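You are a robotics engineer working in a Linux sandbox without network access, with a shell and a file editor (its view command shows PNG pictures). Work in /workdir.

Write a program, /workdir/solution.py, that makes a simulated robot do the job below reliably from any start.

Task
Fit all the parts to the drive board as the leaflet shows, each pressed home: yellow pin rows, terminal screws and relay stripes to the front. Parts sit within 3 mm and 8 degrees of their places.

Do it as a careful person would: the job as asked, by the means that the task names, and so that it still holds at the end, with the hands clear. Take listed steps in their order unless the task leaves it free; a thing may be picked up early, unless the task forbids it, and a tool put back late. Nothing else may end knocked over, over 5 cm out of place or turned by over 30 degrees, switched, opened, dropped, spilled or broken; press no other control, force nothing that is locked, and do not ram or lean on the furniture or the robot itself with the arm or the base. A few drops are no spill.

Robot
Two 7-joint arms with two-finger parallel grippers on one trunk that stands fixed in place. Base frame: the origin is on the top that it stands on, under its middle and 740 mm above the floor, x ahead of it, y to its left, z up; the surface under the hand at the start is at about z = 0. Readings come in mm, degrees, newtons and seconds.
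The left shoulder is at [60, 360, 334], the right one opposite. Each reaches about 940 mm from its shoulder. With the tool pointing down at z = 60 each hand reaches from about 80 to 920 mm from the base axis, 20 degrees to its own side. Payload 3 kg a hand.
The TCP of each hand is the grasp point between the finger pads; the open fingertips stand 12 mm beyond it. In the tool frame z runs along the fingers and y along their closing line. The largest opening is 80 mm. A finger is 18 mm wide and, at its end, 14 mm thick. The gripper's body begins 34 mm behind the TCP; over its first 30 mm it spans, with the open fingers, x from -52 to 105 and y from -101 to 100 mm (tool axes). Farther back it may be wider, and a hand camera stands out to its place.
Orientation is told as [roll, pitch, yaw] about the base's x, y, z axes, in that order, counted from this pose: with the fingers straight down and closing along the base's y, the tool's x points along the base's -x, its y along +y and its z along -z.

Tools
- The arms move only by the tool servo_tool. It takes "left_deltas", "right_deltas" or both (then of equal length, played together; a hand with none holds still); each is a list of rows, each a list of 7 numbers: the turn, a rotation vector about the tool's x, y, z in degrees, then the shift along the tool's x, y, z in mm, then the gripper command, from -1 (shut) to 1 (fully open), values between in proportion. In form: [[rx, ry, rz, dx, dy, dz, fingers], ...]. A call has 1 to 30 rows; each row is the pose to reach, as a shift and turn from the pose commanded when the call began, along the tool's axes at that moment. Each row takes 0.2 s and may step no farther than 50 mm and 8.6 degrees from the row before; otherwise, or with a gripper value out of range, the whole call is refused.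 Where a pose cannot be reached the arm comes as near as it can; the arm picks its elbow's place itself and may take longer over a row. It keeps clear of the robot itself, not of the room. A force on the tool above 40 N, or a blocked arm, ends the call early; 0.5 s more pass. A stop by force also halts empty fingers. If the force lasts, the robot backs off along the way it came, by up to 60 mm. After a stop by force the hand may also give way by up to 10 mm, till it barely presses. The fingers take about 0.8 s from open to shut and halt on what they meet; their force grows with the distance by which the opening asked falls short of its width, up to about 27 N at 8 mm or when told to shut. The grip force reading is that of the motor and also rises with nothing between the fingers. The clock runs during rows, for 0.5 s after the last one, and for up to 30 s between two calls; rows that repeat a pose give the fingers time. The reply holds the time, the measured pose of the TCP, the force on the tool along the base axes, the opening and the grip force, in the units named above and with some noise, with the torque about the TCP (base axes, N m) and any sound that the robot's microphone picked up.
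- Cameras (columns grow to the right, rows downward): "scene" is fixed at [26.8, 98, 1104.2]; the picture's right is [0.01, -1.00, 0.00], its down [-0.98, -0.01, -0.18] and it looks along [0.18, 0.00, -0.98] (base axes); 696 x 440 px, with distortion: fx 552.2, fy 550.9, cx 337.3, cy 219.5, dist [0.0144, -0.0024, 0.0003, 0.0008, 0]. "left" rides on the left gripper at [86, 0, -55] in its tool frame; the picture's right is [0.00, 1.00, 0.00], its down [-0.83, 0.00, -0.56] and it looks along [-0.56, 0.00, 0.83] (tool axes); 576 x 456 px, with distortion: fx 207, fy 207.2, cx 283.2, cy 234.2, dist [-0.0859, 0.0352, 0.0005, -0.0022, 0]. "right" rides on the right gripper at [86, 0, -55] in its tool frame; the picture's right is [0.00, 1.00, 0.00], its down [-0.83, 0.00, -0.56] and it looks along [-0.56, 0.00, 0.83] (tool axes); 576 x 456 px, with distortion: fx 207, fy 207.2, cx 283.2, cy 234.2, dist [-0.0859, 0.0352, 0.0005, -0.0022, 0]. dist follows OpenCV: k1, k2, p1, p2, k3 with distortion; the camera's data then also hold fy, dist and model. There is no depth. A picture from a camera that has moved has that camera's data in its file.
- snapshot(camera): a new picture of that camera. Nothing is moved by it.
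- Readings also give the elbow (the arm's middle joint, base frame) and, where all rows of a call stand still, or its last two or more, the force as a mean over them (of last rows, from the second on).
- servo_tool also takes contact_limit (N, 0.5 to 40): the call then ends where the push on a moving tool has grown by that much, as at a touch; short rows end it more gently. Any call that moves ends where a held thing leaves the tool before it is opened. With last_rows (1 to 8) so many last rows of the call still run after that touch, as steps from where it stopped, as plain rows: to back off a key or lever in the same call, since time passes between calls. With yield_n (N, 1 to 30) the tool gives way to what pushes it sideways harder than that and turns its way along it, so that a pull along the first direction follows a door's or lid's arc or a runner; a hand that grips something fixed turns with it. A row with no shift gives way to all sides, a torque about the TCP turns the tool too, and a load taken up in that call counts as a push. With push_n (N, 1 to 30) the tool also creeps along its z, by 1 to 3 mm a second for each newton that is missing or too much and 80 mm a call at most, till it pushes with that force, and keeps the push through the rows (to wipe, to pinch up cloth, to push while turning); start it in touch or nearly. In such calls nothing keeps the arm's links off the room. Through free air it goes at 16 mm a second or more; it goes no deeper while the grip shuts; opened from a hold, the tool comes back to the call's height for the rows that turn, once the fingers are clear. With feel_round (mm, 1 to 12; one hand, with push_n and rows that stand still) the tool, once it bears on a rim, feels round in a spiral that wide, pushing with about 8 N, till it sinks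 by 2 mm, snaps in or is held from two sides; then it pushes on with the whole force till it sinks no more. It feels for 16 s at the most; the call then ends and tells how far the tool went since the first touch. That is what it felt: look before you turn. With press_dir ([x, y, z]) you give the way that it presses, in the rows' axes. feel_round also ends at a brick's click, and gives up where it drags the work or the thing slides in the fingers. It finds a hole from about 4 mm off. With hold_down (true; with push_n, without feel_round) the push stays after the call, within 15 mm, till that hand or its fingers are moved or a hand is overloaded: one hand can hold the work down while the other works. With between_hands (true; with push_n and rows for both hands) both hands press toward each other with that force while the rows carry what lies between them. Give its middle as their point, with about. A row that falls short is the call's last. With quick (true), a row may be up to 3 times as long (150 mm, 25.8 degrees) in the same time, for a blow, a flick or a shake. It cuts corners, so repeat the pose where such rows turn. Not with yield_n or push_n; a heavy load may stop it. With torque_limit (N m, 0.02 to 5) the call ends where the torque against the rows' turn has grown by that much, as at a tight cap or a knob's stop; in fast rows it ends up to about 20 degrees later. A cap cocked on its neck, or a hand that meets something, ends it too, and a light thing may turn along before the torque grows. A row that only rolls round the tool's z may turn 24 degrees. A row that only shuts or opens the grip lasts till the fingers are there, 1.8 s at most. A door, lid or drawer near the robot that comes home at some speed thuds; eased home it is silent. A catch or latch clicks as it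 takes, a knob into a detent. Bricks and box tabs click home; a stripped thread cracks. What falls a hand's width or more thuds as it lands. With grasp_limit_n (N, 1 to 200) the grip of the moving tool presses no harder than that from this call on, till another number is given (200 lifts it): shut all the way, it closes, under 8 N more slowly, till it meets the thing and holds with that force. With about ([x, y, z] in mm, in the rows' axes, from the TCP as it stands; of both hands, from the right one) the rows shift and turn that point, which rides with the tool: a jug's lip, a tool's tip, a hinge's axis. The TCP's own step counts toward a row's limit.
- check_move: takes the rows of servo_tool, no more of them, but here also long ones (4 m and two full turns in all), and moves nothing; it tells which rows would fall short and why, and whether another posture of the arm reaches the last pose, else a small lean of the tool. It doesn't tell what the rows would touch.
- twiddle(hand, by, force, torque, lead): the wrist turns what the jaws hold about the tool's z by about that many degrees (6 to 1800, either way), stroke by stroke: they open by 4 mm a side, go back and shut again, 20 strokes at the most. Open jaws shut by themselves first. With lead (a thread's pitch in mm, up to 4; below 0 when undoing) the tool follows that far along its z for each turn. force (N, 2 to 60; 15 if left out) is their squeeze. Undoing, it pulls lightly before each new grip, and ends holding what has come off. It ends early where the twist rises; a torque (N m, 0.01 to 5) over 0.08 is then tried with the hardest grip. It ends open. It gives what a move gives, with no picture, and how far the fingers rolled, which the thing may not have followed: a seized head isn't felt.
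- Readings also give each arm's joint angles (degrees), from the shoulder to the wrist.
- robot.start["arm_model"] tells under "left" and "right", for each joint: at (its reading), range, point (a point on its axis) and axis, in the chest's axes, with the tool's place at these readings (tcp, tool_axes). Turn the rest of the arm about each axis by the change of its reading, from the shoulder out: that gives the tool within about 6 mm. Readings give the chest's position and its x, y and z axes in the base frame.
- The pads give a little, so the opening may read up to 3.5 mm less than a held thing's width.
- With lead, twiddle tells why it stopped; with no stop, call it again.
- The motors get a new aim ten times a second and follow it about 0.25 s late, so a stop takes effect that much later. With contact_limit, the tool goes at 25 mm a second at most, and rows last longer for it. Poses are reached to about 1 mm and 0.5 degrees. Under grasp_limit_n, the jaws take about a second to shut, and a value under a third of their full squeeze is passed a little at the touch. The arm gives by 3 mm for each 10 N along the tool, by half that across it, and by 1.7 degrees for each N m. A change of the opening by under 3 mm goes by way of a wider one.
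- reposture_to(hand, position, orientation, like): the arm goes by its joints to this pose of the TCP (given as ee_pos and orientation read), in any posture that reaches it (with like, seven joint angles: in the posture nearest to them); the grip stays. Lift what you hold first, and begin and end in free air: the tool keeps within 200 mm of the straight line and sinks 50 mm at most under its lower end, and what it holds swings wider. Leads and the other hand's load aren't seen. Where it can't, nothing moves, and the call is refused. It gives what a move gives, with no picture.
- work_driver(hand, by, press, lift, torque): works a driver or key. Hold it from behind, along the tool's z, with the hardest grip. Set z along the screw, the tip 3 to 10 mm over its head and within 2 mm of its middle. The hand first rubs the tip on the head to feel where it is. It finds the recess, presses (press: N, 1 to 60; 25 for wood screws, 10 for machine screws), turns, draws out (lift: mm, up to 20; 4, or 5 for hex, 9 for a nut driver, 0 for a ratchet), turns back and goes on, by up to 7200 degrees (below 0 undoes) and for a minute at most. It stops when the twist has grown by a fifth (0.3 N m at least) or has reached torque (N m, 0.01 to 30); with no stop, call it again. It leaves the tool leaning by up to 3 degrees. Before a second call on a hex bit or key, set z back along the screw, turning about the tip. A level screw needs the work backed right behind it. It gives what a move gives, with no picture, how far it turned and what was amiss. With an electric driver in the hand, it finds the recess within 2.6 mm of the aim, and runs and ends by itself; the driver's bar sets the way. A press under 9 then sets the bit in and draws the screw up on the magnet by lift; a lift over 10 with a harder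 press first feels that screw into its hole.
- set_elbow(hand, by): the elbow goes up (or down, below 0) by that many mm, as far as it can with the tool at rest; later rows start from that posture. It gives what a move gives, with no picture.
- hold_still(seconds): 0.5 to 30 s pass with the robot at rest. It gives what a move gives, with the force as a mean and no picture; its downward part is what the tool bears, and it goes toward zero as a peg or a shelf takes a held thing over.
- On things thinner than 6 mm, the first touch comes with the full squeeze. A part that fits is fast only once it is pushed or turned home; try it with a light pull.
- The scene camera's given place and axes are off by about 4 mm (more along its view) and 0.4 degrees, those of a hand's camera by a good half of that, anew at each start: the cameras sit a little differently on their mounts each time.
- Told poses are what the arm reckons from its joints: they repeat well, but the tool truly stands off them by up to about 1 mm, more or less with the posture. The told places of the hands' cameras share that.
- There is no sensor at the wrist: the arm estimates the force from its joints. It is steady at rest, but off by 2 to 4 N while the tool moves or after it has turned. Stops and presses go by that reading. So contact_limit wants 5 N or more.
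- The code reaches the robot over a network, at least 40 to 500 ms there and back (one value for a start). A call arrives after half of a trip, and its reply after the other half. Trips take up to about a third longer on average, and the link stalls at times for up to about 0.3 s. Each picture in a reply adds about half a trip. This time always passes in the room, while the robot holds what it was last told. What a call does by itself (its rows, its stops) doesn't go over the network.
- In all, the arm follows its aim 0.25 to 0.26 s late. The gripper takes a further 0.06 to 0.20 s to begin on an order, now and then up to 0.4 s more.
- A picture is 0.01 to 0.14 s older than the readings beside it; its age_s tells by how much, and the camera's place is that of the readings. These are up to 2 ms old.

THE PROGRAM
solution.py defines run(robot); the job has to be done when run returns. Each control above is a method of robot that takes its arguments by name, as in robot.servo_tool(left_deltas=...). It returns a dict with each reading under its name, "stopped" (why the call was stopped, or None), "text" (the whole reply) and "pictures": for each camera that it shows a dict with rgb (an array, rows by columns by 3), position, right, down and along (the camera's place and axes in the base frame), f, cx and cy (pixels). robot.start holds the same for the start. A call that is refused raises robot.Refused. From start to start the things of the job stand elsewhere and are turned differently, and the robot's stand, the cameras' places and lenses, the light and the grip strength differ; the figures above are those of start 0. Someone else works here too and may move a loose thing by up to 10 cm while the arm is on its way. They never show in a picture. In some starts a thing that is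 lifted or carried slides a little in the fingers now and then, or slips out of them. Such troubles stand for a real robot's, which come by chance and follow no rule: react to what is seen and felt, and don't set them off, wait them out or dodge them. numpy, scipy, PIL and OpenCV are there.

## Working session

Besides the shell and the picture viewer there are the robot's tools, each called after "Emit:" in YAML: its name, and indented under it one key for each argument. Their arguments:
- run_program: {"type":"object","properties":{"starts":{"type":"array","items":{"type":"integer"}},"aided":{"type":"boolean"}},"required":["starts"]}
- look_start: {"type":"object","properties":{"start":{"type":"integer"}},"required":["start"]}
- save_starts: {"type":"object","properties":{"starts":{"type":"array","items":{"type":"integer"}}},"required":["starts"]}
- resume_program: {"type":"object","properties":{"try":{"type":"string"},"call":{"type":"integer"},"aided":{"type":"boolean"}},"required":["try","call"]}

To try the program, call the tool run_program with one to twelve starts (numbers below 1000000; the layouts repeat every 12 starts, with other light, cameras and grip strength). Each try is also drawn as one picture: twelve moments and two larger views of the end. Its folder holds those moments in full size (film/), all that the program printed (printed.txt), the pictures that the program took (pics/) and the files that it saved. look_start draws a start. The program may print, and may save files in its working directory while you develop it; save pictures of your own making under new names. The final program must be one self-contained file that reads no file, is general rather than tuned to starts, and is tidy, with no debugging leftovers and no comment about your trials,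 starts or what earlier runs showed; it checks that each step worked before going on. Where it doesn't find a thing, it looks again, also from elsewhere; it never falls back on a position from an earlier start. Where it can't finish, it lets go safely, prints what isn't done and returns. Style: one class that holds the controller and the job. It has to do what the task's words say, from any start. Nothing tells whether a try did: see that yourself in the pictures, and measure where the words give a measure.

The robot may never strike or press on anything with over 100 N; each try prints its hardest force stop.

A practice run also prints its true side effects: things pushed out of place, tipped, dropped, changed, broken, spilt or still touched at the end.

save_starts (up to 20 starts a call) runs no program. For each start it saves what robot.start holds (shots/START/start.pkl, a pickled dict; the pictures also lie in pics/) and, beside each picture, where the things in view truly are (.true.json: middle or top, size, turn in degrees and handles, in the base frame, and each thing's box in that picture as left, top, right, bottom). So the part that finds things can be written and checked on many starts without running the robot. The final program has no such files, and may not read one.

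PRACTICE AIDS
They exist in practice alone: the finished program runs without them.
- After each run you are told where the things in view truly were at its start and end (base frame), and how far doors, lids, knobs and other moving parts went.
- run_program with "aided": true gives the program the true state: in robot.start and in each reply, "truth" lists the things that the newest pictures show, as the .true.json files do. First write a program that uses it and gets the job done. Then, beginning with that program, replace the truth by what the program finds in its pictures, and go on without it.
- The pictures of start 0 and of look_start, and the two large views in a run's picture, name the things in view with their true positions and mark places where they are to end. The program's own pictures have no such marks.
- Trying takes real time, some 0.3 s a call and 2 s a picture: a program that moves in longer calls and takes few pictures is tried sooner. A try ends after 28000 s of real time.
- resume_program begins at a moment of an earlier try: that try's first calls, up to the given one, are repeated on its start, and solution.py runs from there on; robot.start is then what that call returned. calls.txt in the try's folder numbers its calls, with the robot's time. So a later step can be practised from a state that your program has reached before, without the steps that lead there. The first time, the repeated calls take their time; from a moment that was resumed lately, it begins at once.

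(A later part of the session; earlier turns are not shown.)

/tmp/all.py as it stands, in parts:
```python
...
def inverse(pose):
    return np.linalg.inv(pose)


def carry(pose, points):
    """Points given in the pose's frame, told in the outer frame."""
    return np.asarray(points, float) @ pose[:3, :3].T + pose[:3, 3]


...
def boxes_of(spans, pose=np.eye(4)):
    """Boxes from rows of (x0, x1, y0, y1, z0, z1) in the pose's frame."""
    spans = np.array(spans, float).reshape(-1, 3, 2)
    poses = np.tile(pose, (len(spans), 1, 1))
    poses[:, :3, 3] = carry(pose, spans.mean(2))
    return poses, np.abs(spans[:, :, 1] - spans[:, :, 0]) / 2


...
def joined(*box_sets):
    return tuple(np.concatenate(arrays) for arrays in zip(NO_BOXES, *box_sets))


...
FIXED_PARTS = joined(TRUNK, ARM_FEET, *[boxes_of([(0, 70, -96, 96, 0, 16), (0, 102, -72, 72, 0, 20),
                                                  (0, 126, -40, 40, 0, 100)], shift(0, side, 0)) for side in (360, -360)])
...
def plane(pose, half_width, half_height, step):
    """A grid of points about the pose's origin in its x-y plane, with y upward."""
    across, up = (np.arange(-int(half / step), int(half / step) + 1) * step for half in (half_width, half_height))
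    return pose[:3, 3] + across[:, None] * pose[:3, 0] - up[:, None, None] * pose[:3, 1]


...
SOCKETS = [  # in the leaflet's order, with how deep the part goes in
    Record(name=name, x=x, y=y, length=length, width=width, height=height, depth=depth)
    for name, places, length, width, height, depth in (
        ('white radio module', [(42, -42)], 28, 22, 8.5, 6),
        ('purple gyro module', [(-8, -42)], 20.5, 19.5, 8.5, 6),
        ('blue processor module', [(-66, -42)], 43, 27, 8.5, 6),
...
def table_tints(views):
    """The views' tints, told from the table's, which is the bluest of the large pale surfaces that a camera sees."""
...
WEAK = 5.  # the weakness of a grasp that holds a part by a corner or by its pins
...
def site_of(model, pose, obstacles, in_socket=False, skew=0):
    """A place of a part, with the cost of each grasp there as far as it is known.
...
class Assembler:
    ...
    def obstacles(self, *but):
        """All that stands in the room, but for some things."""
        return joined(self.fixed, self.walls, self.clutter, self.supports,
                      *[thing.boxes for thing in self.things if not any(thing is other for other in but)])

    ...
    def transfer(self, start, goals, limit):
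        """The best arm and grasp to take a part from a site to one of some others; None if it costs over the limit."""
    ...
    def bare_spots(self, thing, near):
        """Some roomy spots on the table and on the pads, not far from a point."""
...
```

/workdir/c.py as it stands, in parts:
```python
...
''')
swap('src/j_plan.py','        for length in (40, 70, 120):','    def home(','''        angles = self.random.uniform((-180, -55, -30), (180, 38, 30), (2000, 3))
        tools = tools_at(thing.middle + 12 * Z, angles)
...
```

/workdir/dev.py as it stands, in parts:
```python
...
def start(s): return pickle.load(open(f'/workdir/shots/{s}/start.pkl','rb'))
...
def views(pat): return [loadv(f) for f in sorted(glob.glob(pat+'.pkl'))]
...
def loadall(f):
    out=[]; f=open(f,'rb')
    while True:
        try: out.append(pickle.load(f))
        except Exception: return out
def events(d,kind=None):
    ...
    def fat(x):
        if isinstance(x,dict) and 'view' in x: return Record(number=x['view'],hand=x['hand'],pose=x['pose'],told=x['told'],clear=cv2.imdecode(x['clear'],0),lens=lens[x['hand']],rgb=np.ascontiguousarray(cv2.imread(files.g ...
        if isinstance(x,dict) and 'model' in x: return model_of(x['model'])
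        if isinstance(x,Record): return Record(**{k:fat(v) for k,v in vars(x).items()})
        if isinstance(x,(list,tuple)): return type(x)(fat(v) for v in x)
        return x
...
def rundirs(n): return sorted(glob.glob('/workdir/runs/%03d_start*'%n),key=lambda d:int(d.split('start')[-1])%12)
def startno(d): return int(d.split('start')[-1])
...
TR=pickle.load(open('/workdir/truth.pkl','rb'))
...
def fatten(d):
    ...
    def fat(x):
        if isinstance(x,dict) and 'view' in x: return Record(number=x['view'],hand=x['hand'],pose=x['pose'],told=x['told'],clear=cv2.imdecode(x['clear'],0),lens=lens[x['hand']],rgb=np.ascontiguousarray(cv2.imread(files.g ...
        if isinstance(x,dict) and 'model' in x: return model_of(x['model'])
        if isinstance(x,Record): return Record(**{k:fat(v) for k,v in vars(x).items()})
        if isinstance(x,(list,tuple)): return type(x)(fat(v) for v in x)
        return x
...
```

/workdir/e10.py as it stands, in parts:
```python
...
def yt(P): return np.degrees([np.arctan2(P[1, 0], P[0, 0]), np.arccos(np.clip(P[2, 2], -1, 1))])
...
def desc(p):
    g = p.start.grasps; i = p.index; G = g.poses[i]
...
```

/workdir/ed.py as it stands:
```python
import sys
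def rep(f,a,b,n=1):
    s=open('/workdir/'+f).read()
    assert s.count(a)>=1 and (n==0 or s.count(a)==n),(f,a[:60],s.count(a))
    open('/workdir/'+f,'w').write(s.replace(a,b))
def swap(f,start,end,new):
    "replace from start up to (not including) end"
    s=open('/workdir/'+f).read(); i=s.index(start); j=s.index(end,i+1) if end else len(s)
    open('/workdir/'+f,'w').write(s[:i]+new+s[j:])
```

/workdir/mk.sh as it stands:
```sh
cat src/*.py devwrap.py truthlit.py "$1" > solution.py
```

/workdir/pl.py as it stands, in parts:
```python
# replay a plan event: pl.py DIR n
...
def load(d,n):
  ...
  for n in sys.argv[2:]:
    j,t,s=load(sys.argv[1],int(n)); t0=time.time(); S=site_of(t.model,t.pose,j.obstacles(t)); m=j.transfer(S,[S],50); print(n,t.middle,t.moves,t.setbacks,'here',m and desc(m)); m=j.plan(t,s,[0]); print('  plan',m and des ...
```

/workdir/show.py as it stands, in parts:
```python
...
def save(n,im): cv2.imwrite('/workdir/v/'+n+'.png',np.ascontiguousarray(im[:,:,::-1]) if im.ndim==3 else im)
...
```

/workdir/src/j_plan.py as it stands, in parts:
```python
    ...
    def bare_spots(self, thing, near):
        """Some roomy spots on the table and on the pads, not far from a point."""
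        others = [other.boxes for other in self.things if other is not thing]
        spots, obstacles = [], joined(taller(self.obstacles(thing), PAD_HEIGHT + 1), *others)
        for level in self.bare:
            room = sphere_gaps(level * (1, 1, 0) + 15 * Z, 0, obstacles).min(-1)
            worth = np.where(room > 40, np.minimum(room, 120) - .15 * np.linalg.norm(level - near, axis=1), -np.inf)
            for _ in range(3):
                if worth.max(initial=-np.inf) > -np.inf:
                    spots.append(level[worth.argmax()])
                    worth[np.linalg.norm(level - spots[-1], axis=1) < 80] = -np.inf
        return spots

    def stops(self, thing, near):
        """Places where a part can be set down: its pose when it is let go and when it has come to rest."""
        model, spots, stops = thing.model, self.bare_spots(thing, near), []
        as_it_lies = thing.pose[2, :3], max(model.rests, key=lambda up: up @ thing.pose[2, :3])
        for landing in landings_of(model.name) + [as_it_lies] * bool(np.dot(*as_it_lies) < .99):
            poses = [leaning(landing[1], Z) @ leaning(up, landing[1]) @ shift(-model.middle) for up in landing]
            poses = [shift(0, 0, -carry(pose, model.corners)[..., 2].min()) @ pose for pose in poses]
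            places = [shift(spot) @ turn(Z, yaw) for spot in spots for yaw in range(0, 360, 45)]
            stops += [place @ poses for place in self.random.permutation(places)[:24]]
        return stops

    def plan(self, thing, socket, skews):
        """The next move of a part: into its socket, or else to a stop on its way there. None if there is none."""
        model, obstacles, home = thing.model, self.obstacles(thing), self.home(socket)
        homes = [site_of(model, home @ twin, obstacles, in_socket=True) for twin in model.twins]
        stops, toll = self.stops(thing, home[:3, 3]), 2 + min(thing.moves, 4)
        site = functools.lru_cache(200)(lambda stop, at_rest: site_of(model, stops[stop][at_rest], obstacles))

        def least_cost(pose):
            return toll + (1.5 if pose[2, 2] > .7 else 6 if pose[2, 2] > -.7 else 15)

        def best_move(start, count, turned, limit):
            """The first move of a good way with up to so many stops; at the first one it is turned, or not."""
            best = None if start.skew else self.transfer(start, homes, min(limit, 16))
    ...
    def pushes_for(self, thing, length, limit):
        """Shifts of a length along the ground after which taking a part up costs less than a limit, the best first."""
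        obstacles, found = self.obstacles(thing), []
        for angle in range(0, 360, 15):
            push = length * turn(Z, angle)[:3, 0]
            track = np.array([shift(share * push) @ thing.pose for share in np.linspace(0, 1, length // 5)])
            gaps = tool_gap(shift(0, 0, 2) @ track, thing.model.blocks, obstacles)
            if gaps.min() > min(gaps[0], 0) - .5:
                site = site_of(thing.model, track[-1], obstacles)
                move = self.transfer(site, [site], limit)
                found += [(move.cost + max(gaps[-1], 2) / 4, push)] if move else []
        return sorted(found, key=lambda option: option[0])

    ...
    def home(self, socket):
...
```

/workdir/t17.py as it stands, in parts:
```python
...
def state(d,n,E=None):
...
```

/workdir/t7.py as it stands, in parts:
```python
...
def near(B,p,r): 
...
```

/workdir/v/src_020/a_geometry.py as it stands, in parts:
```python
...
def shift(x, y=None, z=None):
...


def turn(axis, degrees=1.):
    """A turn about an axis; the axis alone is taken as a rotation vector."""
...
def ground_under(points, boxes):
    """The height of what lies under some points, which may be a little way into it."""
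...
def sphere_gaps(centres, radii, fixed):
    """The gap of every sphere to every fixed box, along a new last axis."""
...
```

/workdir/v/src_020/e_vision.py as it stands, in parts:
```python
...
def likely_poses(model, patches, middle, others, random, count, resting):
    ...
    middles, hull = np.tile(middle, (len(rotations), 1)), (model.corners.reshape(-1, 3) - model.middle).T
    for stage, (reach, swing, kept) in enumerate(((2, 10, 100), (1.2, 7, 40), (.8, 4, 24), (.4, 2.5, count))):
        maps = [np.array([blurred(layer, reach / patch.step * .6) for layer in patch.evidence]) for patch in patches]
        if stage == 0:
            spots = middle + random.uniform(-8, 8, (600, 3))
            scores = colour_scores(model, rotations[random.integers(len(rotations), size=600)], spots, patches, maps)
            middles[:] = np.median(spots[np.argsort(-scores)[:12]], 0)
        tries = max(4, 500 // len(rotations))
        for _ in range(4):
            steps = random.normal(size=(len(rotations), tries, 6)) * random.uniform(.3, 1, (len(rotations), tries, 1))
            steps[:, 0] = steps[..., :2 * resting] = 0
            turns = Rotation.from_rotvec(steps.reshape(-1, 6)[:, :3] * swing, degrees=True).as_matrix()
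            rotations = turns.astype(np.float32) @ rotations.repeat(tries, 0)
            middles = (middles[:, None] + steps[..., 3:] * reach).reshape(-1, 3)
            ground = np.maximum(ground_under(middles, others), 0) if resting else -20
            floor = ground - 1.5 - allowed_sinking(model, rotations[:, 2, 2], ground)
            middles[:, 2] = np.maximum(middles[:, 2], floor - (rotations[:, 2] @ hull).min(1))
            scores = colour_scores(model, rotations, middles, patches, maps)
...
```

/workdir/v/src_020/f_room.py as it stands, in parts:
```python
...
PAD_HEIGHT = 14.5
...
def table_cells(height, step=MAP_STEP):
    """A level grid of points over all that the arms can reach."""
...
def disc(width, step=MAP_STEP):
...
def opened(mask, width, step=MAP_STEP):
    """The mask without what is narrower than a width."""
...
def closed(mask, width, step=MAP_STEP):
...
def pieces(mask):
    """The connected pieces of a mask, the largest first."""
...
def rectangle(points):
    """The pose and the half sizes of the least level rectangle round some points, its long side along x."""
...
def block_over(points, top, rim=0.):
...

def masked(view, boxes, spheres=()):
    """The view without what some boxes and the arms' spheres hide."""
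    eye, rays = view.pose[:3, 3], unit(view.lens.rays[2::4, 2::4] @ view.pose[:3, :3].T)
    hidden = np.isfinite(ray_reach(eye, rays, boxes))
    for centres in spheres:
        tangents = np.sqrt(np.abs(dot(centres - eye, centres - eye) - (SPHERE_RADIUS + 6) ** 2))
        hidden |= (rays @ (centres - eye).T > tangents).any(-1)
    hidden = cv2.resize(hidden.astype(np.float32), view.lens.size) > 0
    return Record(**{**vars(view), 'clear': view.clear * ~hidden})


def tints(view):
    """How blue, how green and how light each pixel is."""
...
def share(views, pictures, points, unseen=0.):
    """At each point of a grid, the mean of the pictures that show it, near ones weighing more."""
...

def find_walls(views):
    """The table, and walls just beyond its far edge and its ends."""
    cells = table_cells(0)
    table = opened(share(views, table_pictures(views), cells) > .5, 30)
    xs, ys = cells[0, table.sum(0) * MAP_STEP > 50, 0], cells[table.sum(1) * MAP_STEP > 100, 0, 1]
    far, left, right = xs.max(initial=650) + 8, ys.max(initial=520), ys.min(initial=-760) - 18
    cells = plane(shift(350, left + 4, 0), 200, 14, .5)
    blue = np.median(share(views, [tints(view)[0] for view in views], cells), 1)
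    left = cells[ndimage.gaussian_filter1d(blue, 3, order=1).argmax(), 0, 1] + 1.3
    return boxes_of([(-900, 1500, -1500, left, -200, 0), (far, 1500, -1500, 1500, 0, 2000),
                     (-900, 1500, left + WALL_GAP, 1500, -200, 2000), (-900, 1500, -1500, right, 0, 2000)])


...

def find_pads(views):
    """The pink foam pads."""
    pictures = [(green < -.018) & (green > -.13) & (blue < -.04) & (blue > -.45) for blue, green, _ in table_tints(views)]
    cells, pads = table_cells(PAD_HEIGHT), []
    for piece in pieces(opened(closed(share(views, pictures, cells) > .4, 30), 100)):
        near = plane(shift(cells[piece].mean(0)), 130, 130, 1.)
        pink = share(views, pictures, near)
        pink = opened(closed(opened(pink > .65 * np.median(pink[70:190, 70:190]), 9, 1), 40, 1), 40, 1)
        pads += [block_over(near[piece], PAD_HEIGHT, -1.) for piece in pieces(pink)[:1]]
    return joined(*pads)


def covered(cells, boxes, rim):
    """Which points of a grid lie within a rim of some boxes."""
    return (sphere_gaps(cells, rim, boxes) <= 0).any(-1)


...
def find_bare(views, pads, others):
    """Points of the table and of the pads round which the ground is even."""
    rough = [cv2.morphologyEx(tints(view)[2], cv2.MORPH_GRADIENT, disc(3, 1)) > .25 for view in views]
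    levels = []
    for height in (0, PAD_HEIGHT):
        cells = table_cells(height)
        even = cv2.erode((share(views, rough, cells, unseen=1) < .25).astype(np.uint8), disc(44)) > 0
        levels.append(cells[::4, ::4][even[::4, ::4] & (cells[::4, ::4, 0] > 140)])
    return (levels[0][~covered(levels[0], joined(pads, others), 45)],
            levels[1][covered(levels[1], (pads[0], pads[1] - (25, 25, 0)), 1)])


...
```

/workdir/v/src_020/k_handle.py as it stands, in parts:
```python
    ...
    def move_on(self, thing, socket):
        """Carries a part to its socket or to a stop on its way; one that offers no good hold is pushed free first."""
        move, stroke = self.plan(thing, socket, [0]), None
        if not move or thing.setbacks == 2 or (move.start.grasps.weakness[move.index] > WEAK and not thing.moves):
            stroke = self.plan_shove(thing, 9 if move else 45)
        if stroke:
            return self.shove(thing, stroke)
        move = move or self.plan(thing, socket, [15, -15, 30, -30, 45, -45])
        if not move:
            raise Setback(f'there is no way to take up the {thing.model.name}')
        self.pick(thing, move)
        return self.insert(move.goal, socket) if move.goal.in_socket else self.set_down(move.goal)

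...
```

```bash
cd /workdir && cat > a.py <<'E'
from ed import *
f='src/j_plan.py'
rep(f,'''            for _ in range(3):
                if worth.max''','''            for _ in range(4):
                if worth.max''')
rep(f,'''        for level in self.bare:
''','''        for level, spacing in zip(self.bare, (80, 40)):
''')
rep(f,'axis=1) < 80] = -np.inf','axis=1) < spacing] = -np.inf')
rep(f,'''    def stops(self, thing, near):
        """Places where a part can be set down: its pose when it is let go and when it has come to rest."""''','''    def stops(self, thing, near, count):
        """So many places for each way to set a part down: its pose when it is let go and when it has come to rest."""''')
rep(f,'''            places = [shift(spot) @ turn(Z, yaw) for spot in spots for yaw in range(0, 360, 45)]
            stops += [place @ poses for place in self.random.permutation(places)[:24]]
''','''            yaws = self.random.uniform(0, 360) + 137.5 * np.arange(count)  # the golden angle spreads them evenly
            stops += [shift(spots[k * len(spots) // count]) @ turn(Z, yaw) @ poses for k, yaw in enumerate(yaws) if spots]
''')
rep(f,'''    def plan(self, thing, socket, skews):''','''    def plan(self, thing, socket, places=24, skews=(0,)):''')
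rep(f,'self.stops(thing, home[:3, 3]), 2','self.stops(thing, home[:3, 3], places), 2')
rep(f,'''            if gaps.min() > min(gaps[0], 0) - .5:
''','''            levels = ground_under(track[:, :3, :3] @ thing.model.middle + track[:, :3, 3], obstacles)
            if gaps.min() > min(gaps[0], 0) - .5 and np.ptp(levels) < 8:
''')
f='src/k_handle.py'
rep(f,'''        move, stroke = self.plan(thing, socket, [0]), None
        if not move or thing.setbacks == 2 or (move.start.grasps.weakness[move.index] > WEAK and not thing.moves):
''','''        move, stroke = self.plan(thing, socket) or self.plan(thing, socket, places=100), None
        if not move or (not thing.moves and (thing.setbacks > 1 or move.start.grasps.weakness[move.index] > WEAK)):
''')
rep(f,'self.plan(thing, socket, [15, -15, 30, -30, 45, -45])','self.plan(thing, socket, skews=(15, -15, 30, -30, 45, -45))')
rep('pl.py','m=j.plan(t,s,[0]);','j.random=np.random.default_rng(int(n)); m=j.plan(t,s) or print("  again") or j.plan(t,s,100);')
E
python3 a.py; grep -n "def ground_under" -A12 src/a_geometry.py; grep -n "plan(" t*.py | grep -v t12; sh mk.sh e10.py; time python3 pl.py 020_start115 846 927 945 957 1004 1044 1061
```

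```text
136:def ground_under(points, boxes):
137-    """The height of what lies under some points, which may be a little way into it."""
138-    return points[..., 2] + 6 - ray_reach(points + 6 * Z, 0 * points - Z, boxes)
139-
140-
141-def box_gap(poses, halves, fixed, cap):
142-    """For each of N places of B moving boxes, the least gap to the fixed boxes (cap at most)."""
143-    fixed_poses, fixed_halves = fixed
144-    gaps = np.full(len(poses), float(cap))
145-    near = sphere_gaps(poses[..., :3, 3], np.linalg.norm(halves, axis=-1), fixed) < cap
146-    n, b, m = np.nonzero(near)
147-    if not len(n):
148-        return gaps
846 [ 42.71 217.78   2.15] 0 0 here r x c16.6 w4.4 [46 3.0 s142]>[46 3.0 s142] @[ 36 224   2] t86
  again
  plan r x c27.6 w4.4 [46 3.0 s152]>[46 1.4 s31] @[257  70  16] t86 10.958508491516113 [[168.0, 56.0, 0.0], [408.0, 552.0, 0.0], [488.0, 552.0, 0.0], [152.0, -24.0, 0.0], [248.0, 72.0, 14.0], [280.0, 536.0, 14.0], [328.0, 536.0, 14.0], [232.0, 536.0, 14.0]]
927 [ 97.82 158.21   2.45] 4 0 here r x c3.1 w2.1 [11 0.5 s19]>[11 0.5 s19] @[ 90 163   2] t86
  again
  plan r x c25.7 w2.6 [-11 0.3 s20]>[-11 0.3 s24] @[257  69  16] t86 19.156641244888306 [[168.0, 56.0, 0.0], [408.0, 552.0, 0.0], [488.0, 552.0, 0.0], [152.0, -24.0, 0.0], [248.0, 72.0, 14.0], [280.0, 536.0, 14.0], [328.0, 536.0, 14.0], [232.0, 536.0, 14.0]]
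945 [119.95 145.34   2.25] 5 0 here r x c2.8 w2.4 [-6 0.2 s18]>[-6 0.2 s18] @[111 149   2] t86
  again
  plan r x c21.1 w2.4 [6 0.2 s19]>[6 0.3 s15] @[257  69  16] t86 18.670234441757202 [[168.0, 56.0, 0.0], [408.0, 552.0, 0.0], [488.0, 552.0, 0.0], [152.0, -24.0, 0.0], [248.0, 72.0, 14.0], [280.0, 536.0, 14.0], [328.0, 536.0, 14.0], [232.0, 536.0, 14.0]]
957 [154.2  147.61   2.5 ] 6 0 here r x c4.2 w2.6 [-1 0.8 s15]>[-1 0.8 s15] @[148 154   2] t86
  plan r x c20.8 w2.6 [1 0.8 s35]>[1 0.1 s13] @[257  71  16] t86 2.5538113117218018 [[168.0, 56.0, 0.0], [408.0, 552.0, 0.0], [488.0, 552.0, 0.0], [152.0, -24.0, 0.0], [248.0, 72.0, 14.0], [280.0, 536.0, 14.0], [328.0, 536.0, 14.0], [232.0, 536.0, 14.0]]
1004 [113.95 141.53   2.09] 9 0 here r x c2.8 w2.1 [-1 0.2 s38]>[-1 0.2 s38] @[113 151   1] t86
  plan r x c20.8 w2.1 [-1 0.2 s38]>[-1 0.2 s13] @[257  69  16] t86 3.4481582641601562 [[168.0, 56.0, 0.0], [408.0, 552.0, 0.0], [488.0, 552.0, 0.0], [152.0, -24.0, 0.0], [248.0, 72.0, 14.0], [280.0, 536.0, 14.0], [328.0, 536.0, 14.0], [232.0, 536.0, 14.0]]
1044 [247.95  71.97  17.44] 11 0 here r x c2.3 w2.1 [-1 0.1 s13]>[-1 0.1 s13] @[255  78  17] t86
  again
  plan None 71.37742018699646 [[168.0, 56.0, 0.0], [408.0, 552.0, 0.0], [488.0, 552.0, 0.0], [152.0, -24.0, 0.0], [248.0, 72.0, 14.0], [280.0, 536.0, 14.0], [328.0, 536.0, 14.0], [232.0, 536.0, 14.0]]
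1061 [282.02  70.66  17.34] 12 0 here r x c2.3 w2.1 [1 0.1 s12]>[1 0.1 s12] @[289  77  17] t86
  again
  plan r x c17.8 w2.1 [-1 0.1 s12]>[-1 0.2 s13] @[257  70  16] t86 29.02403712272644 [[168.0, 56.0, 0.0], [408.0, 552.0, 0.0], [488.0, 552.0, 0.0], [152.0, -24.0, 0.0], [248.0, 72.0, 14.0], [280.0, 536.0, 14.0], [328.0, 536.0, 14.0], [232.0, 536.0, 14.0]]
real	2m39.752s
user	2m34.587s
sys	0m5.103s
```

```bash
cd /workdir && cat > a.py <<'E'
from pl import *
j,t,s=load('020_start115',1044); m=t.model; ob=j.obstacles(t)
H=[site_of(m,j.home(s)@tw,ob,in_socket=True) for tw in m.twins]; S=site_of(m,t.pose,ob)
st=j.stops(t,j.home(s)[:3,3],24)
for k in range(0,len(st),24):
    t0=time.time(); o=[]
    for a,b in st[k:k+24]:
        m1=j.transfer(S,[site_of(m,a,ob)],30); m2=j.transfer(site_of(m,b,ob),H,30)
        if m1 or m2: o.append('%s/%s'%tuple('%s%.0f'%(desc(x)[2],x.cost) if x else '-' for x in (m1,m2)))
    print(a[2,:3].round(1),b[2,:3].round(1),'%.0fs'%(time.time()-t0),' '.join(o))
E
python3 a.py; ls runs/020_start115/film | head -3; python3 - <<'E'
from PIL import Image
import glob
f=sorted(glob.glob('/workdir/runs/020_start115/pics/*.png')); print(len(f),f[:2])
E
```

```text
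[-0.2 -0.   1. ] [ 0.  -1.   0.1] 5s x12/- x13/- x16/- -/x9 x11/-
[-0.4 -0.   0.9] [ 0.  -1.   0.1] 3s -/x11 x13/-
[0.4 0.  0.9] [ 0.  -1.   0.1] 4s x17/- -/x19
[0.  1.  0.1] [0.  1.  0.1] 5s 
[ 0.  -1.   0.1] [ 0.  -1.   0.1] 7s x3/- x3/- x8/- x4/- x4/- x12/- x2/- x3/- x3/-
[ 1.  0. -0.] [ 1.  0. -0.] 11s -/y11 -/y13 -/y22 -/y23 -/y15 -/y20 -/y13 -/y11 -/y13 -/y10 -/y10 -/y20 -/y18 -/y14 -/y19 -/y12 -/y19
[-1.  0.  0.] [-1.  0.  0.] 7s -/y11 -/y14 -/y22 -/y11 -/y12 -/y10 -/y10 -/y15 -/y23 -/y13 -/y16 -/y14 -/y14 -/y16
[-0.9  0.  -0.4] [-1.  0.  0.] 7s -/y11 -/y23 -/y20 -/y21 -/y9 -/y9 -/y9 -/y10 -/y9 -/y17 -/y15 -/y13 -/y20 -/y20
[ 0.9  0.  -0.4] [ 1.  0. -0.] 8s -/y11 -/y12 -/y22 -/y21 -/y20 -/y13 -/y18 -/y10 -/y14 -/y9 -/y19 -/y18 -/y13 -/y20 -/y14 -/y18
[ 0.  0. -1.] [ 0.  0. -1.] 0s 
00_0s.png
01_89s.png
02_142s.png
401 ['/workdir/runs/020_start115/pics/000_left.png', '/workdir/runs/020_start115/pics/000_right.png']
```

```bash
cd /workdir && cat > a.py <<'E'
from dev import *
d='/workdir/runs/020_start115'; fat=fatten(d); E=loadall(d+'/events.pk')
ims=[]
for n in (1043,1060):
    e=fat([e for e in E if e.kind=='fit' and e.n<=n+1][-1]); ims+=[v.rgb for v in e.views[:2]]
Image.fromarray(np.vstack([np.hstack(ims[:2]),np.hstack(ims[2:])])).save('v/a.png')
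E
python3 a.py
```

```text
(no output)
```

View /workdir/v/a.png

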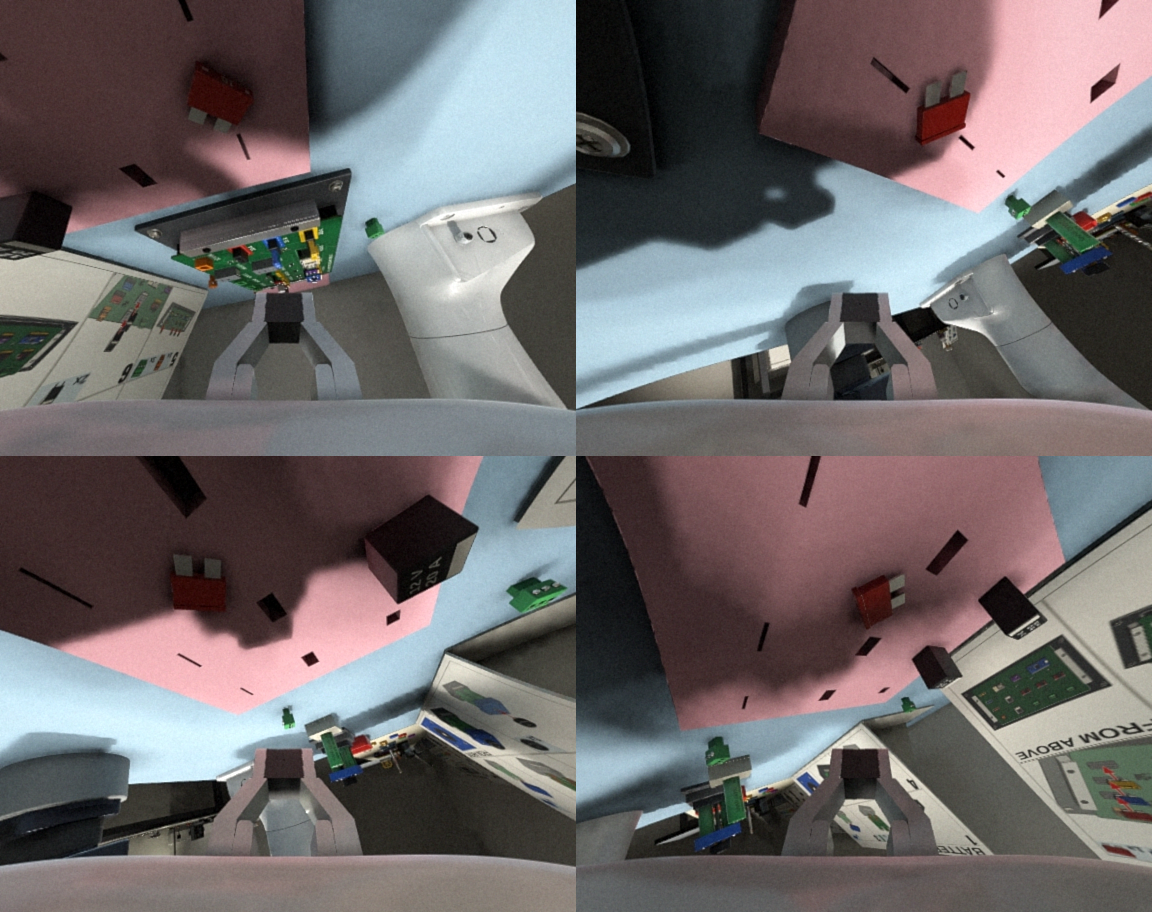

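```bash
cd /workdir && cat > a.py <<'E'
from ed import *
f='src/f_room.py'
rep(f,'''        pads += [block_over(near[piece], PAD_HEIGHT, -1.) for piece in pieces(pink)[:1]]
''','''        for points in (near[piece] for piece in pieces(pink)[:1]):
            pose = rectangle(points)[0]
            low, high = np.percentile(carry(inverse(pose), points), (10, 90), axis=0)  # unmoved by a part at the edge
            rim = (high - low) / 8
            pads.append(boxes_of(np.c_[low - rim, high + rim + PAD_HEIGHT * Z], pose))
''')
rep(f,'''    for height in (0, PAD_HEIGHT):
        cells = table_cells(height)
        even = cv2.erode((share(views, rough, cells, unseen=1) < .25).astype(np.uint8), disc(44)) > 0
        levels.append(cells[::4, ::4][even[::4, ::4] & (cells[::4, ::4, 0] > 140)])
''','''    for height, width, some in ((0, 44, np.s_[::4, ::4]), (PAD_HEIGHT, 28, np.s_[::2, ::2])):
        cells = table_cells(height)
        even = cv2.erode((share(views, rough, cells, unseen=1) < .25).astype(np.uint8), disc(width)) > 0
        levels.append(cells[some][even[some] & (cells[some][..., 0] > 140)])
''')
E
python3 a.py; grep -n "block_over\|def boxes_of" -A0 src/*.py; sh mk.sh e10.py; cat > b.py <<'E'
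from t12 import *
from t17 import state
ims=[]
for r in (18,19,20):
  for d in rundirs(r):
    e=fatten(d)(loadall(d+'/events.pk')[0]); j=state(d,e.n,[e]); L=startno(d)%12
    T=[t for t in TR[L] if 'pad' in t['name']]; pads=find_pads(e.views); o=''
    for p,h in zip(*pads):
        t=min(T,key=lambda t:np.linalg.norm(t['centre']-p[:3,3]))
        o+=' | %s %s %.1f %s'%(t['name'][:6],(p[:2,3]-t['centre'][:2]).round(1),(yt(p)[0]-t['yaw']+45)%90-45,(2*h[:2]).round(1))
    j.bare=find_bare(e.views,pads,joined(FIXED_PARTS,tuple(a[1:] for a in j.walls),j.supports,j.clutter))
    j.things=[t for t in j.things if 'relay' in t.model.name or 'plug' in t.model.name]
    print(startno(d),L,o,[s[:2].astype(int).tolist() for s in j.bare_spots(None,j.home(SOCKETS[8])[:3,3]) if s[2]])
E
python3 b.py
```

```text
src/a_geometry.py:91:def boxes_of(spans, pose=np.eye(4)):
--
src/f_room.py:42:def block_over(points, top, rim=0.):
--
src/f_room.py:146:        return block_over(points, top, 2)Traceback (most recent call last):
  File "/workdir/b.py", line 6, in <module>
    e=fatten(d)(loadall(d+'/events.pk')[0]); j=state(d,e.n,[e]); L=startno(d)%12
                                               ~~~~~^^^^^^^^^^^
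  File "/workdir/t17.py", line 6, in state
    e=[e for e in E or loadall(d+'/events.pk') if e.n<=n][-1]; j.walls,j.clutter,j.supports,j.board,j.things=e.walls,e.clutter,e.supports,e.board,[Record(**{**vars(t),'model':model_of(t.model['model'])}) for t in e.things]
                                                                                                                                                                                        ~~~~~~~^^^^^^^^^
TypeError: 'types.SimpleNamespace' object is not subscriptable
```

```bash
cd /workdir && sed -i "s/j=state(d,e.n,\[e\]); L=/j=state(d,e.n); L=/" b.py && python3 b.py
```

```text
96 0  | slotte [-0.4  0.7] 0.0 [166.2 161.2] | module [ 1.  -1.7] 0.0 [163.8 160. ] [[336, 392], [296, 392], [320, -88], [264, 416]]
97 1  | slotte [1.6 0.4] -0.5 [165. 162.] | module [ 1.  -0.6] 0.3 [162.5 160.4] [[320, 392], [216, -72], [280, 392], [344, 424]]
99 3  | slotte [0. 2.] 0.0 [163.8 161.2] | module [ 1.2 -0.9] -0.2 [160.3 160.3] [[264, -80], [408, 384], [368, 400], [440, 408]]
101 5  | slotte [0.4 0.1] 0.6 [165.5 161. ] | module [ 0. -1.] 0.0 [160.  162.5] [[320, 488], [360, 488], [224, -16], [280, 488]]
108 0  | slotte [-0.2 -0.7] 0.6 [164.  161.1] | module [ 1.  -1.1] 0.0 [162.5 160. ] [[320, -80], [336, 392], [296, 392], [264, 416]]
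113 5  | slotte [0.  0.2] 0.1 [164.7 160.5] | module [0.5 0.5] 0.0 [163.8 158.8] [[320, 488], [360, 488], [280, 488], [224, -16]]
105 9  | slotte [ 0.  -0.3] 0.0 [165.  162.5] | module [-0.2 -1.2] 0.0 [163.8 161.2] [[264, -56], [336, 488], [376, 488], [296, 488]]
106 10  | slotte [0.  0.5] 0.0 [165.  161.2] | module [ 0.4 -0.4] 0.7 [163.4 160.3] [[264, -8], [336, 488], [296, 488], [256, 488]]
107 11  | slotte [0.8 1. ] 0.0 [165.  161.2] | module [-0.5 -1.2] 0.0 [161.2 163.7] [[336, 488], [376, 488], [296, 488], [272, 16]]
120 0  | slotte [ 0.1 -1. ] 0.0 [163.8 162.5] | module [ 0.2 -0.8] 0.5 [163.8 160.5] [[320, -80], [336, 392], [296, 392], [264, 416]]
110 2  | slotte [-0.4  0.4] -0.4 [165.  160.6] | module [-0.2 -1.3] 0.0 [163.8 160. ] [[272, -88], [336, 392], [296, 392], [376, 392]]
112 4  | slotte [0.2 0.8] -0.1 [165.6 161.9] | module [ 1.4 -0.8] 0.0 [158.8 162.5] [[288, 640], [248, 640], [328, 640], [200, 144]]
114 6  | slotte [ 0.1 -0.8] 0.0 [164.5 161.2] | module [ 1.5 -1. ] 0.0 [163.8 160. ] [[232, 8], [232, 48], [336, 592], [376, 592]]
115 7  | slotte [0.6 1.5] 0.2 [164.4 160.9] | module [ 0.1 -0.5] 0.5 [163.4 159. ] [[240, 64], [288, 544], [248, 544], [328, 544]]
116 8  | slotte [7.1 0. ] 0.0 [161.2 153.8] | module [-0.3  0.7] -0.1 [163.3 159.1] [[408, 584], [336, 592], [376, 608], [280, 120]]
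```

```bash
cd /workdir && cat > a.py <<'E'
from ed import *
f='src/f_room.py'
swap(f,'        for points in (near[piece]','    return joined(*pads)','''        pads += [pad_over(near[piece]) for piece in pieces(pink)[:1]]
''')
swap(f,'def block_over','def masked','')
rep(f,'''def find_pads(views):''','''def pad_over(points):
    """The box of a pad whose top some points show, a millimetre apart; bumps and notches of its edges don't count."""
    pose, spans = rectangle(points)[0], []
    for places in carry(inverse(pose), points).T[:2]:
        counts, edges = np.histogram(places, np.arange(-200, 200))
        spans += list(edges[np.flatnonzero(counts > .4 * counts.max())[[0, -1]] + (0, 1)])
    return boxes_of([(*spans, 0, PAD_HEIGHT)], pose)


def find_pads(views):''')
rep(f,'''        return block_over(points, top, 2)
''','''        return boxes_of([(*np.c_[-half - 2, half + 2].ravel(), 0, top)], pose)
''')
rep(f,'''    return (levels[0][~covered(levels[0], joined(pads, others), 45)],
            levels[1][covered(levels[1], (pads[0], pads[1] - (25, 25, 0)), 1)])
''','''    on_pads = sphere_gaps(levels[1], 1, (pads[0], pads[1] - (22, 22, 0))) <= 0
    return [levels[0][~covered(levels[0], joined(pads, others), 45)], *[levels[1][on_pad] for on_pad in on_pads.T]]
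''')
rep(f,'Points of the table and of the pads round','Points of the table and of each pad round')
f='src/j_plan.py'
rep(f,'''        for level, spacing in zip(self.bare, (80, 40)):
''','''        for level in self.bare:
''')
rep(f,'axis=1) < spacing] = -np.inf','axis=1) < (40 if spots[-1][2] else 80)] = -np.inf')
rep(f,'''            for _ in range(4):
                if worth.max''','''            for _ in range(3):
                if worth.max''')
rep(f,'places=24','places=27')
E
python3 a.py; sed -n 85,135p src/a_geometry.py; sh mk.sh e10.py; python3 b.py
```

```text
def dot(a, b):
    return (a * b).sum(-1)


def boxes_of(spans, pose=np.eye(4)):
    """Boxes from rows of (x0, x1, y0, y1, z0, z1) in the pose's frame."""
    spans = np.array(spans, float).reshape(-1, 3, 2)
    poses = np.tile(pose, (len(spans), 1, 1))
    poses[:, :3, 3] = carry(pose, spans.mean(2))
    return poses, np.abs(spans[:, :, 1] - spans[:, :, 0]) / 2


NO_BOXES = boxes_of([])


def joined(*box_sets):
    return tuple(np.concatenate(arrays) for arrays in zip(NO_BOXES, *box_sets))


def placed(pose, boxes):
    return pose @ boxes[0], boxes[1]


def within_reach(boxes, point, reach):
    near = sphere_gaps(point, reach, boxes) < 0
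    return boxes[0][near], boxes[1][near]


def taller(boxes, height):
    tall = boxes[0][:, 2, 3] + dot(np.abs(boxes[0][:, 2, :3]), boxes[1]) > height
    return boxes[0][tall], boxes[1][tall]


def ray_spans(origins, rays, low, high):
    """How far along each ray it enters a box, and where it leaves it."""
    inverted = 1 / np.where(rays == 0, 1e-9, rays)
    a, b = (low - origins) * inverted, (high - origins) * inverted
    return np.maximum(np.minimum(a, b).max(-1), 0), np.maximum(a, b).min(-1)


def ray_reach(origins, rays, boxes):
    """How far each ray goes till it meets one of the boxes."""
    reach = np.full(rays.shape[:-1], np.inf)
    for pose, half in zip(*boxes):
        enter, leave = ray_spans(carry(inverse(pose), origins), rays @ pose[:3, :3], -half, half)
        reach = np.where(enter < leave, np.minimum(reach, enter), reach)
    return reach


96 0  | slotte [-0.4  0.2] 0.0 [168. 163.] | module [ 0.5 -2.2] 0.0 [166. 164.] [[320, -88], [360, -152], [352, -112], [336, 392], [296, 392], [264, 416]]
97 1  | slotte [1.3 0.5] -0.5 [167. 164.] | module [ 0.7 -0.4] 0.3 [165. 163.] [[208, -80], [208, -120], [240, -56], [320, 392], [280, 392], [344, 424]]
99 3  | slotte [0.  2.5] 0.0 [166. 164.] | module [ 0.1 -0.4] -0.2 [165. 161.] [[264, -80], [280, -120], [288, -176], [408, 384], [368, 392], [440, 408]]
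101 5  | slotte [ 0.5 -0.3] 0.6 [168. 163.] | module [ 0.  -0.5] 0.0 [162. 165.] [[224, -16], [224, -56], [256, 8], [320, 488], [360, 488], [280, 488]]
108 0  | slotte [-0.1 -0.7] 0.6 [166. 163.] | module [ 1.5 -0.1] 0.0 [166. 162.] [[320, -80], [360, -152], [336, -120], [336, 392], [296, 392], [264, 416]]
113 5  | slotte [-0.3  0.5] 0.1 [167. 163.] | module [1. 0.] 0.0 [166. 161.] [[224, -16], [224, -56], [256, 8], [320, 488], [360, 488], [280, 488]]
105 9  | slotte [ 0.  -0.3] 0.0 [167. 163.] | module [ 0.3 -0.2] 0.0 [166. 162.] [[264, -56], [296, -80], [272, -16], [336, 488], [376, 488], [296, 488]]
106 10  | slotte [-0.5 -0.5] 0.0 [167. 163.] | module [0.5 0.4] 0.7 [166. 162.] [[264, -8], [264, -56], [296, 24], [336, 488], [296, 488], [256, 488]]
107 11  | slotte [0.8 1.5] 0.0 [167. 164.] | module [-0.5 -0.2] 0.0 [161. 166.] [[272, 16], [288, -24], [296, -80], [336, 488], [376, 488], [296, 488]]
120 0  | slotte [ 0.1 -0.5] 0.0 [166. 165.] | module [ 0.8 -0.9] 0.5 [166. 162.] [[320, -80], [360, -152], [336, -120], [336, 392], [296, 392], [264, 416]]
110 2  | slotte [-0.5 -0.1] -0.4 [168. 163.] | module [-1.7 -1.8] 0.0 [166. 161.] [[264, -96], [264, -136], [296, -72], [336, 392], [296, 392], [376, 392]]
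112 4  | slotte [-0.2  0.9] -0.1 [168. 164.] | module [0.4 0.7] 0.0 [162. 166.] [[192, 144], [200, 72], [216, 112], [288, 640], [248, 640], [328, 640]]
114 6  | slotte [ 0.1 -0.9] 0.0 [166. 164.] | module [ 0.5 -1.5] 0.0 [165. 161.] [[232, 8], [264, -16], [232, 48], [336, 592], [376, 592], [272, 592]]
115 7  | slotte [0.7 1.4] 0.2 [166. 164.] | module [-0.2 -0.4] 0.5 [165. 162.] [[240, 64], [240, 24], [264, 96], [288, 544], [248, 544], [328, 544]]
116 8  | slotte [ 7.6 -1. ] 0.0 [164. 157.] | module [-0.6 -0. ] -0.1 [167. 162.] [[272, 120], [272, 64], [288, 24], [408, 584], [336, 592], [376, 608]]
```

```bash
cd /workdir && cat > a.py <<'E'
from t12 import *
d='/workdir/runs/020_start116'
e=fatten(d)(loadall(d+'/events.pk')[0]); views=e.views
tt=list(table_tints(views))
pictures = [(green < -.018) & (green > -.13) & (blue < -.04) & (blue > -.45) for blue, green, _ in tt]
near=plane(shift(320,78,14.5),130,130,1.)
pink=share(views,pictures,near); rgb=np.dstack([share(views,[v.rgb[...,k] for v in views],near) for k in range(3)])
g=share(views,[t[1] for t in tt],near); b=share(views,[t[0] for t in tt],near)
print(g[130,55:210:15].round(3),b[130,55:210:15].round(2))
top=np.hstack([rgb,np.dstack([pink*255]*3),np.dstack([np.clip(128+g*1500,0,255)]*3),np.dstack([np.clip(128+b*400,0,255)]*3)]).astype(np.uint8)
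o=np.argsort([np.linalg.norm(v.pose[:3,3]-(280,78,0)) for v in views])[:2]
bot=np.hstack([cv2.resize(x,(260,206)) for k in o for x in (views[k].rgb,np.dstack([pictures[k]*255]*3).astype(np.uint8))])
Image.fromarray(np.vstack([top,bot])).save('v/a.png')
E
python3 a.py
```

```text
[-0.03 -0.04 -0.05 -0.05 -0.04 -0.11 -0.05 -0.06 -0.06 -0.04 -0.07] [-0.12 -0.15 -0.18 -0.18 -0.17 -0.34 -0.19 -0.21 -0.21 -0.19 -0.23]Traceback (most recent call last):
  File "/workdir/a.py", line 13, in <module>
    Image.fromarray(np.vstack([top,bot])).save('v/a.png')
                    ~~~~~~~~~^^^^^^^^^^^
    return _nx.concatenate(arrs, 0, dtype=dtype, casting=casting)
           ~~~~~~~~~~~~~~~^^^^^^^^^^^^^^^^^^^^^^^^^^^^^^^^^^^^^^^
ValueError: all the input array dimensions except for the concatenation axis must match exactly, but along dimension 1, the array at index 0 has size 1044 and the array at index 1 has size 1040
```

View /workdir/v/a.png

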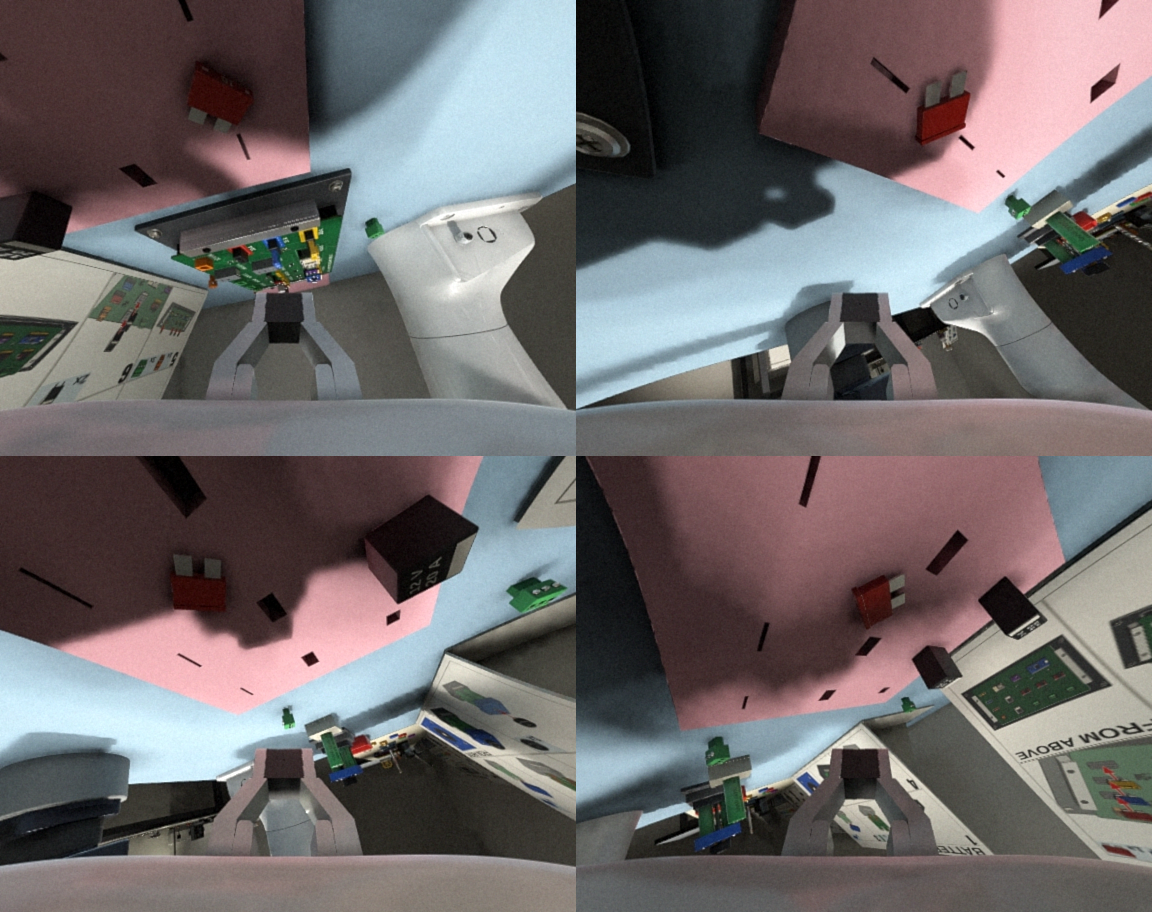

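```bash
cd /workdir && sed -i 's/(260,206)/(261,206)/' a.py && python3 a.py
```

```text
[-0.03 -0.04 -0.05 -0.05 -0.04 -0.11 -0.05 -0.06 -0.06 -0.04 -0.07] [-0.12 -0.15 -0.18 -0.18 -0.17 -0.34 -0.19 -0.21 -0.21 -0.19 -0.23]
```

View /workdir/v/a.png

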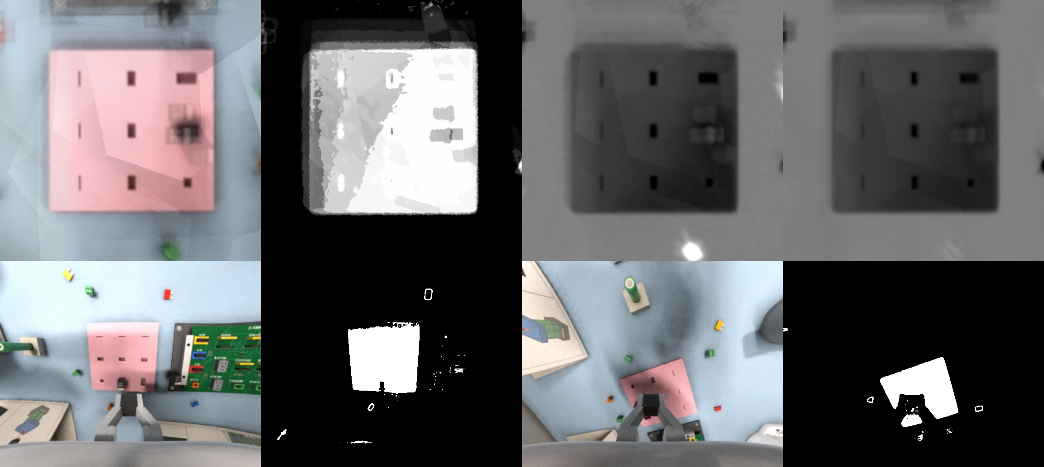

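```bash
cd /workdir && cat > a.py <<'E'
from ed import *
f='src/f_room.py'
swap(f,'def pad_over','def covered','''def find_pads(views):
    """The pink foam pads."""
    blues, greens, _ = zip(*table_tints(views))
    pictures = [(green < -.018) & (green > -.13) & (blue < -.04) & (blue > -.45) for blue, green in zip(blues, greens)]
    cells, pads = table_cells(PAD_HEIGHT), []
    for piece in pieces(opened(closed(share(views, pictures, cells) > .4, 30), 100)):
        near = plane(shift(cells[piece].mean(0)), 130, 130, 1.)
        pink = share(views, pictures, near)
        pink = opened(closed(opened(pink > .65 * np.median(pink[70:190, 70:190]), 9, 1), 40, 1), 40, 1)
        for pose, (x, y) in (rectangle(near[top]) for top in pieces(pink)[:1]):
            sides = [half + edge_near(views, blues, pose @ turn(Z, angle) @ shift(half, 0, PAD_HEIGHT), 60)
                     for angle, half in ((180, x), (0, x), (270, y), (90, y))]
            pads.append(boxes_of([(*np.multiply(sides, (-1, 1, -1, 1)), 0, PAD_HEIGHT)], pose))
    return joined(*pads)


''')
rep(f,'''def find_walls(views):''','''def edge_near(views, pictures, pose, reach):
    """How far along a pose's x the pictures rise most steeply, all along a reach of its y."""
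    profile = np.median(share(views, pictures, plane(pose, 14, reach, .5)), 0)
    return ndimage.gaussian_filter1d(profile, 3, order=1).argmax() / 2 - 14


def find_walls(views):''')
swap(f,'    cells = plane(shift(350, left + 4, 0), 200, 14, .5)','    return boxes_of([(-900','''    left += 5.3 + edge_near(views, [tints(view)[0] for view in views], shift(350, left + 4, 0) @ turn(Z, 90), 200)
''')
E
python3 a.py; sh mk.sh e10.py; sed -i 's/^    print(startno(d),L,o.*/    w=find_walls(e.views); print(startno(d),L,o,w[0][0,1,3]+w[1][0,1])/; /find_bare/d' b.py; python3 b.py
```

```text
96 0  | slotte [-0.4 -0.1] 0.0 [165.  162.5] | module [ 1.2 -2.2] 0.0 [164.5 162. ] 546.3
97 1  | slotte [1.5 0.2] -0.5 [165.5 163.5] | module [ 1.4 -0.7] 0.3 [164.9 161.2] 526.3
99 3  | slotte [0.3 1.2] 0.0 [166.5 162.5] | module [-0.7 -2. ] -0.2 [165.5 162.7] 545.8
101 5  | slotte [ 0.7 -0.1] 0.6 [167.9 162.6] | module [ 0.5 -2. ] 0.0 [162. 165.] 620.8000000000001
108 0  | slotte [ 0.1 -1.2] 0.6 [164.8 162.2] | module [ 1.7 -2.3] 0.0 [163.5 163.5] 519.8
113 5  | slotte [0.2 0.2] 0.1 [167.3 161.3] | module [0.8 0.5] 0.0 [165.5 159. ] 645.8000000000001
105 9  | slotte [0.5 1.4] 0.0 [166.  165.5] | module [-0.2  0.1] 0.0 [165.  159.5] 619.8000000000001
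106 10  | slotte [ 0.2 -0.5] 0.0 [166.5 163. ] | module [ 1.1 -1.6] 0.7 [164.7 163.1] 647.3000000000001
107 11  | slotte [1.3 0.2] 0.0 [166.  162.5] | module [-0.3 -0.7] 0.0 [160.  164.5] 619.3000000000001
120 0  | slotte [ 0.1 -0.8] 0.0 [165.  163.5] | module [ 0.8 -1.9] 0.5 [165.8 163.2] 547.3
110 2  | slotte [-0.5 -0.1] -0.4 [165.7 162.6] | module [-0.4 -2.1] 0.0 [165.5 162.5] 520.8
112 4  | slotte [0.3 0.7] -0.1 [167.2 162.4] | module [0.4 0.2] 0.0 [159. 165.] 799.3000000000001
114 6  | slotte [-0.1 -0.7] 0.0 [167.4 161.8] | module [ 1.8 -1.2] 0.0 [165.5 160.5] 721.3000000000001
115 7  | slotte [1.2 1.2] 0.2 [164.9 162.7] | module [ 0.1 -1.1] 0.5 [165.4 162.1] 671.3000000000001
116 8  | slotte [ 1.6 -0.7] 0.0 [163.5 167. ] | module [-1.1  0.8] -0.1 [165.7 159.8] 722.3000000000001
```

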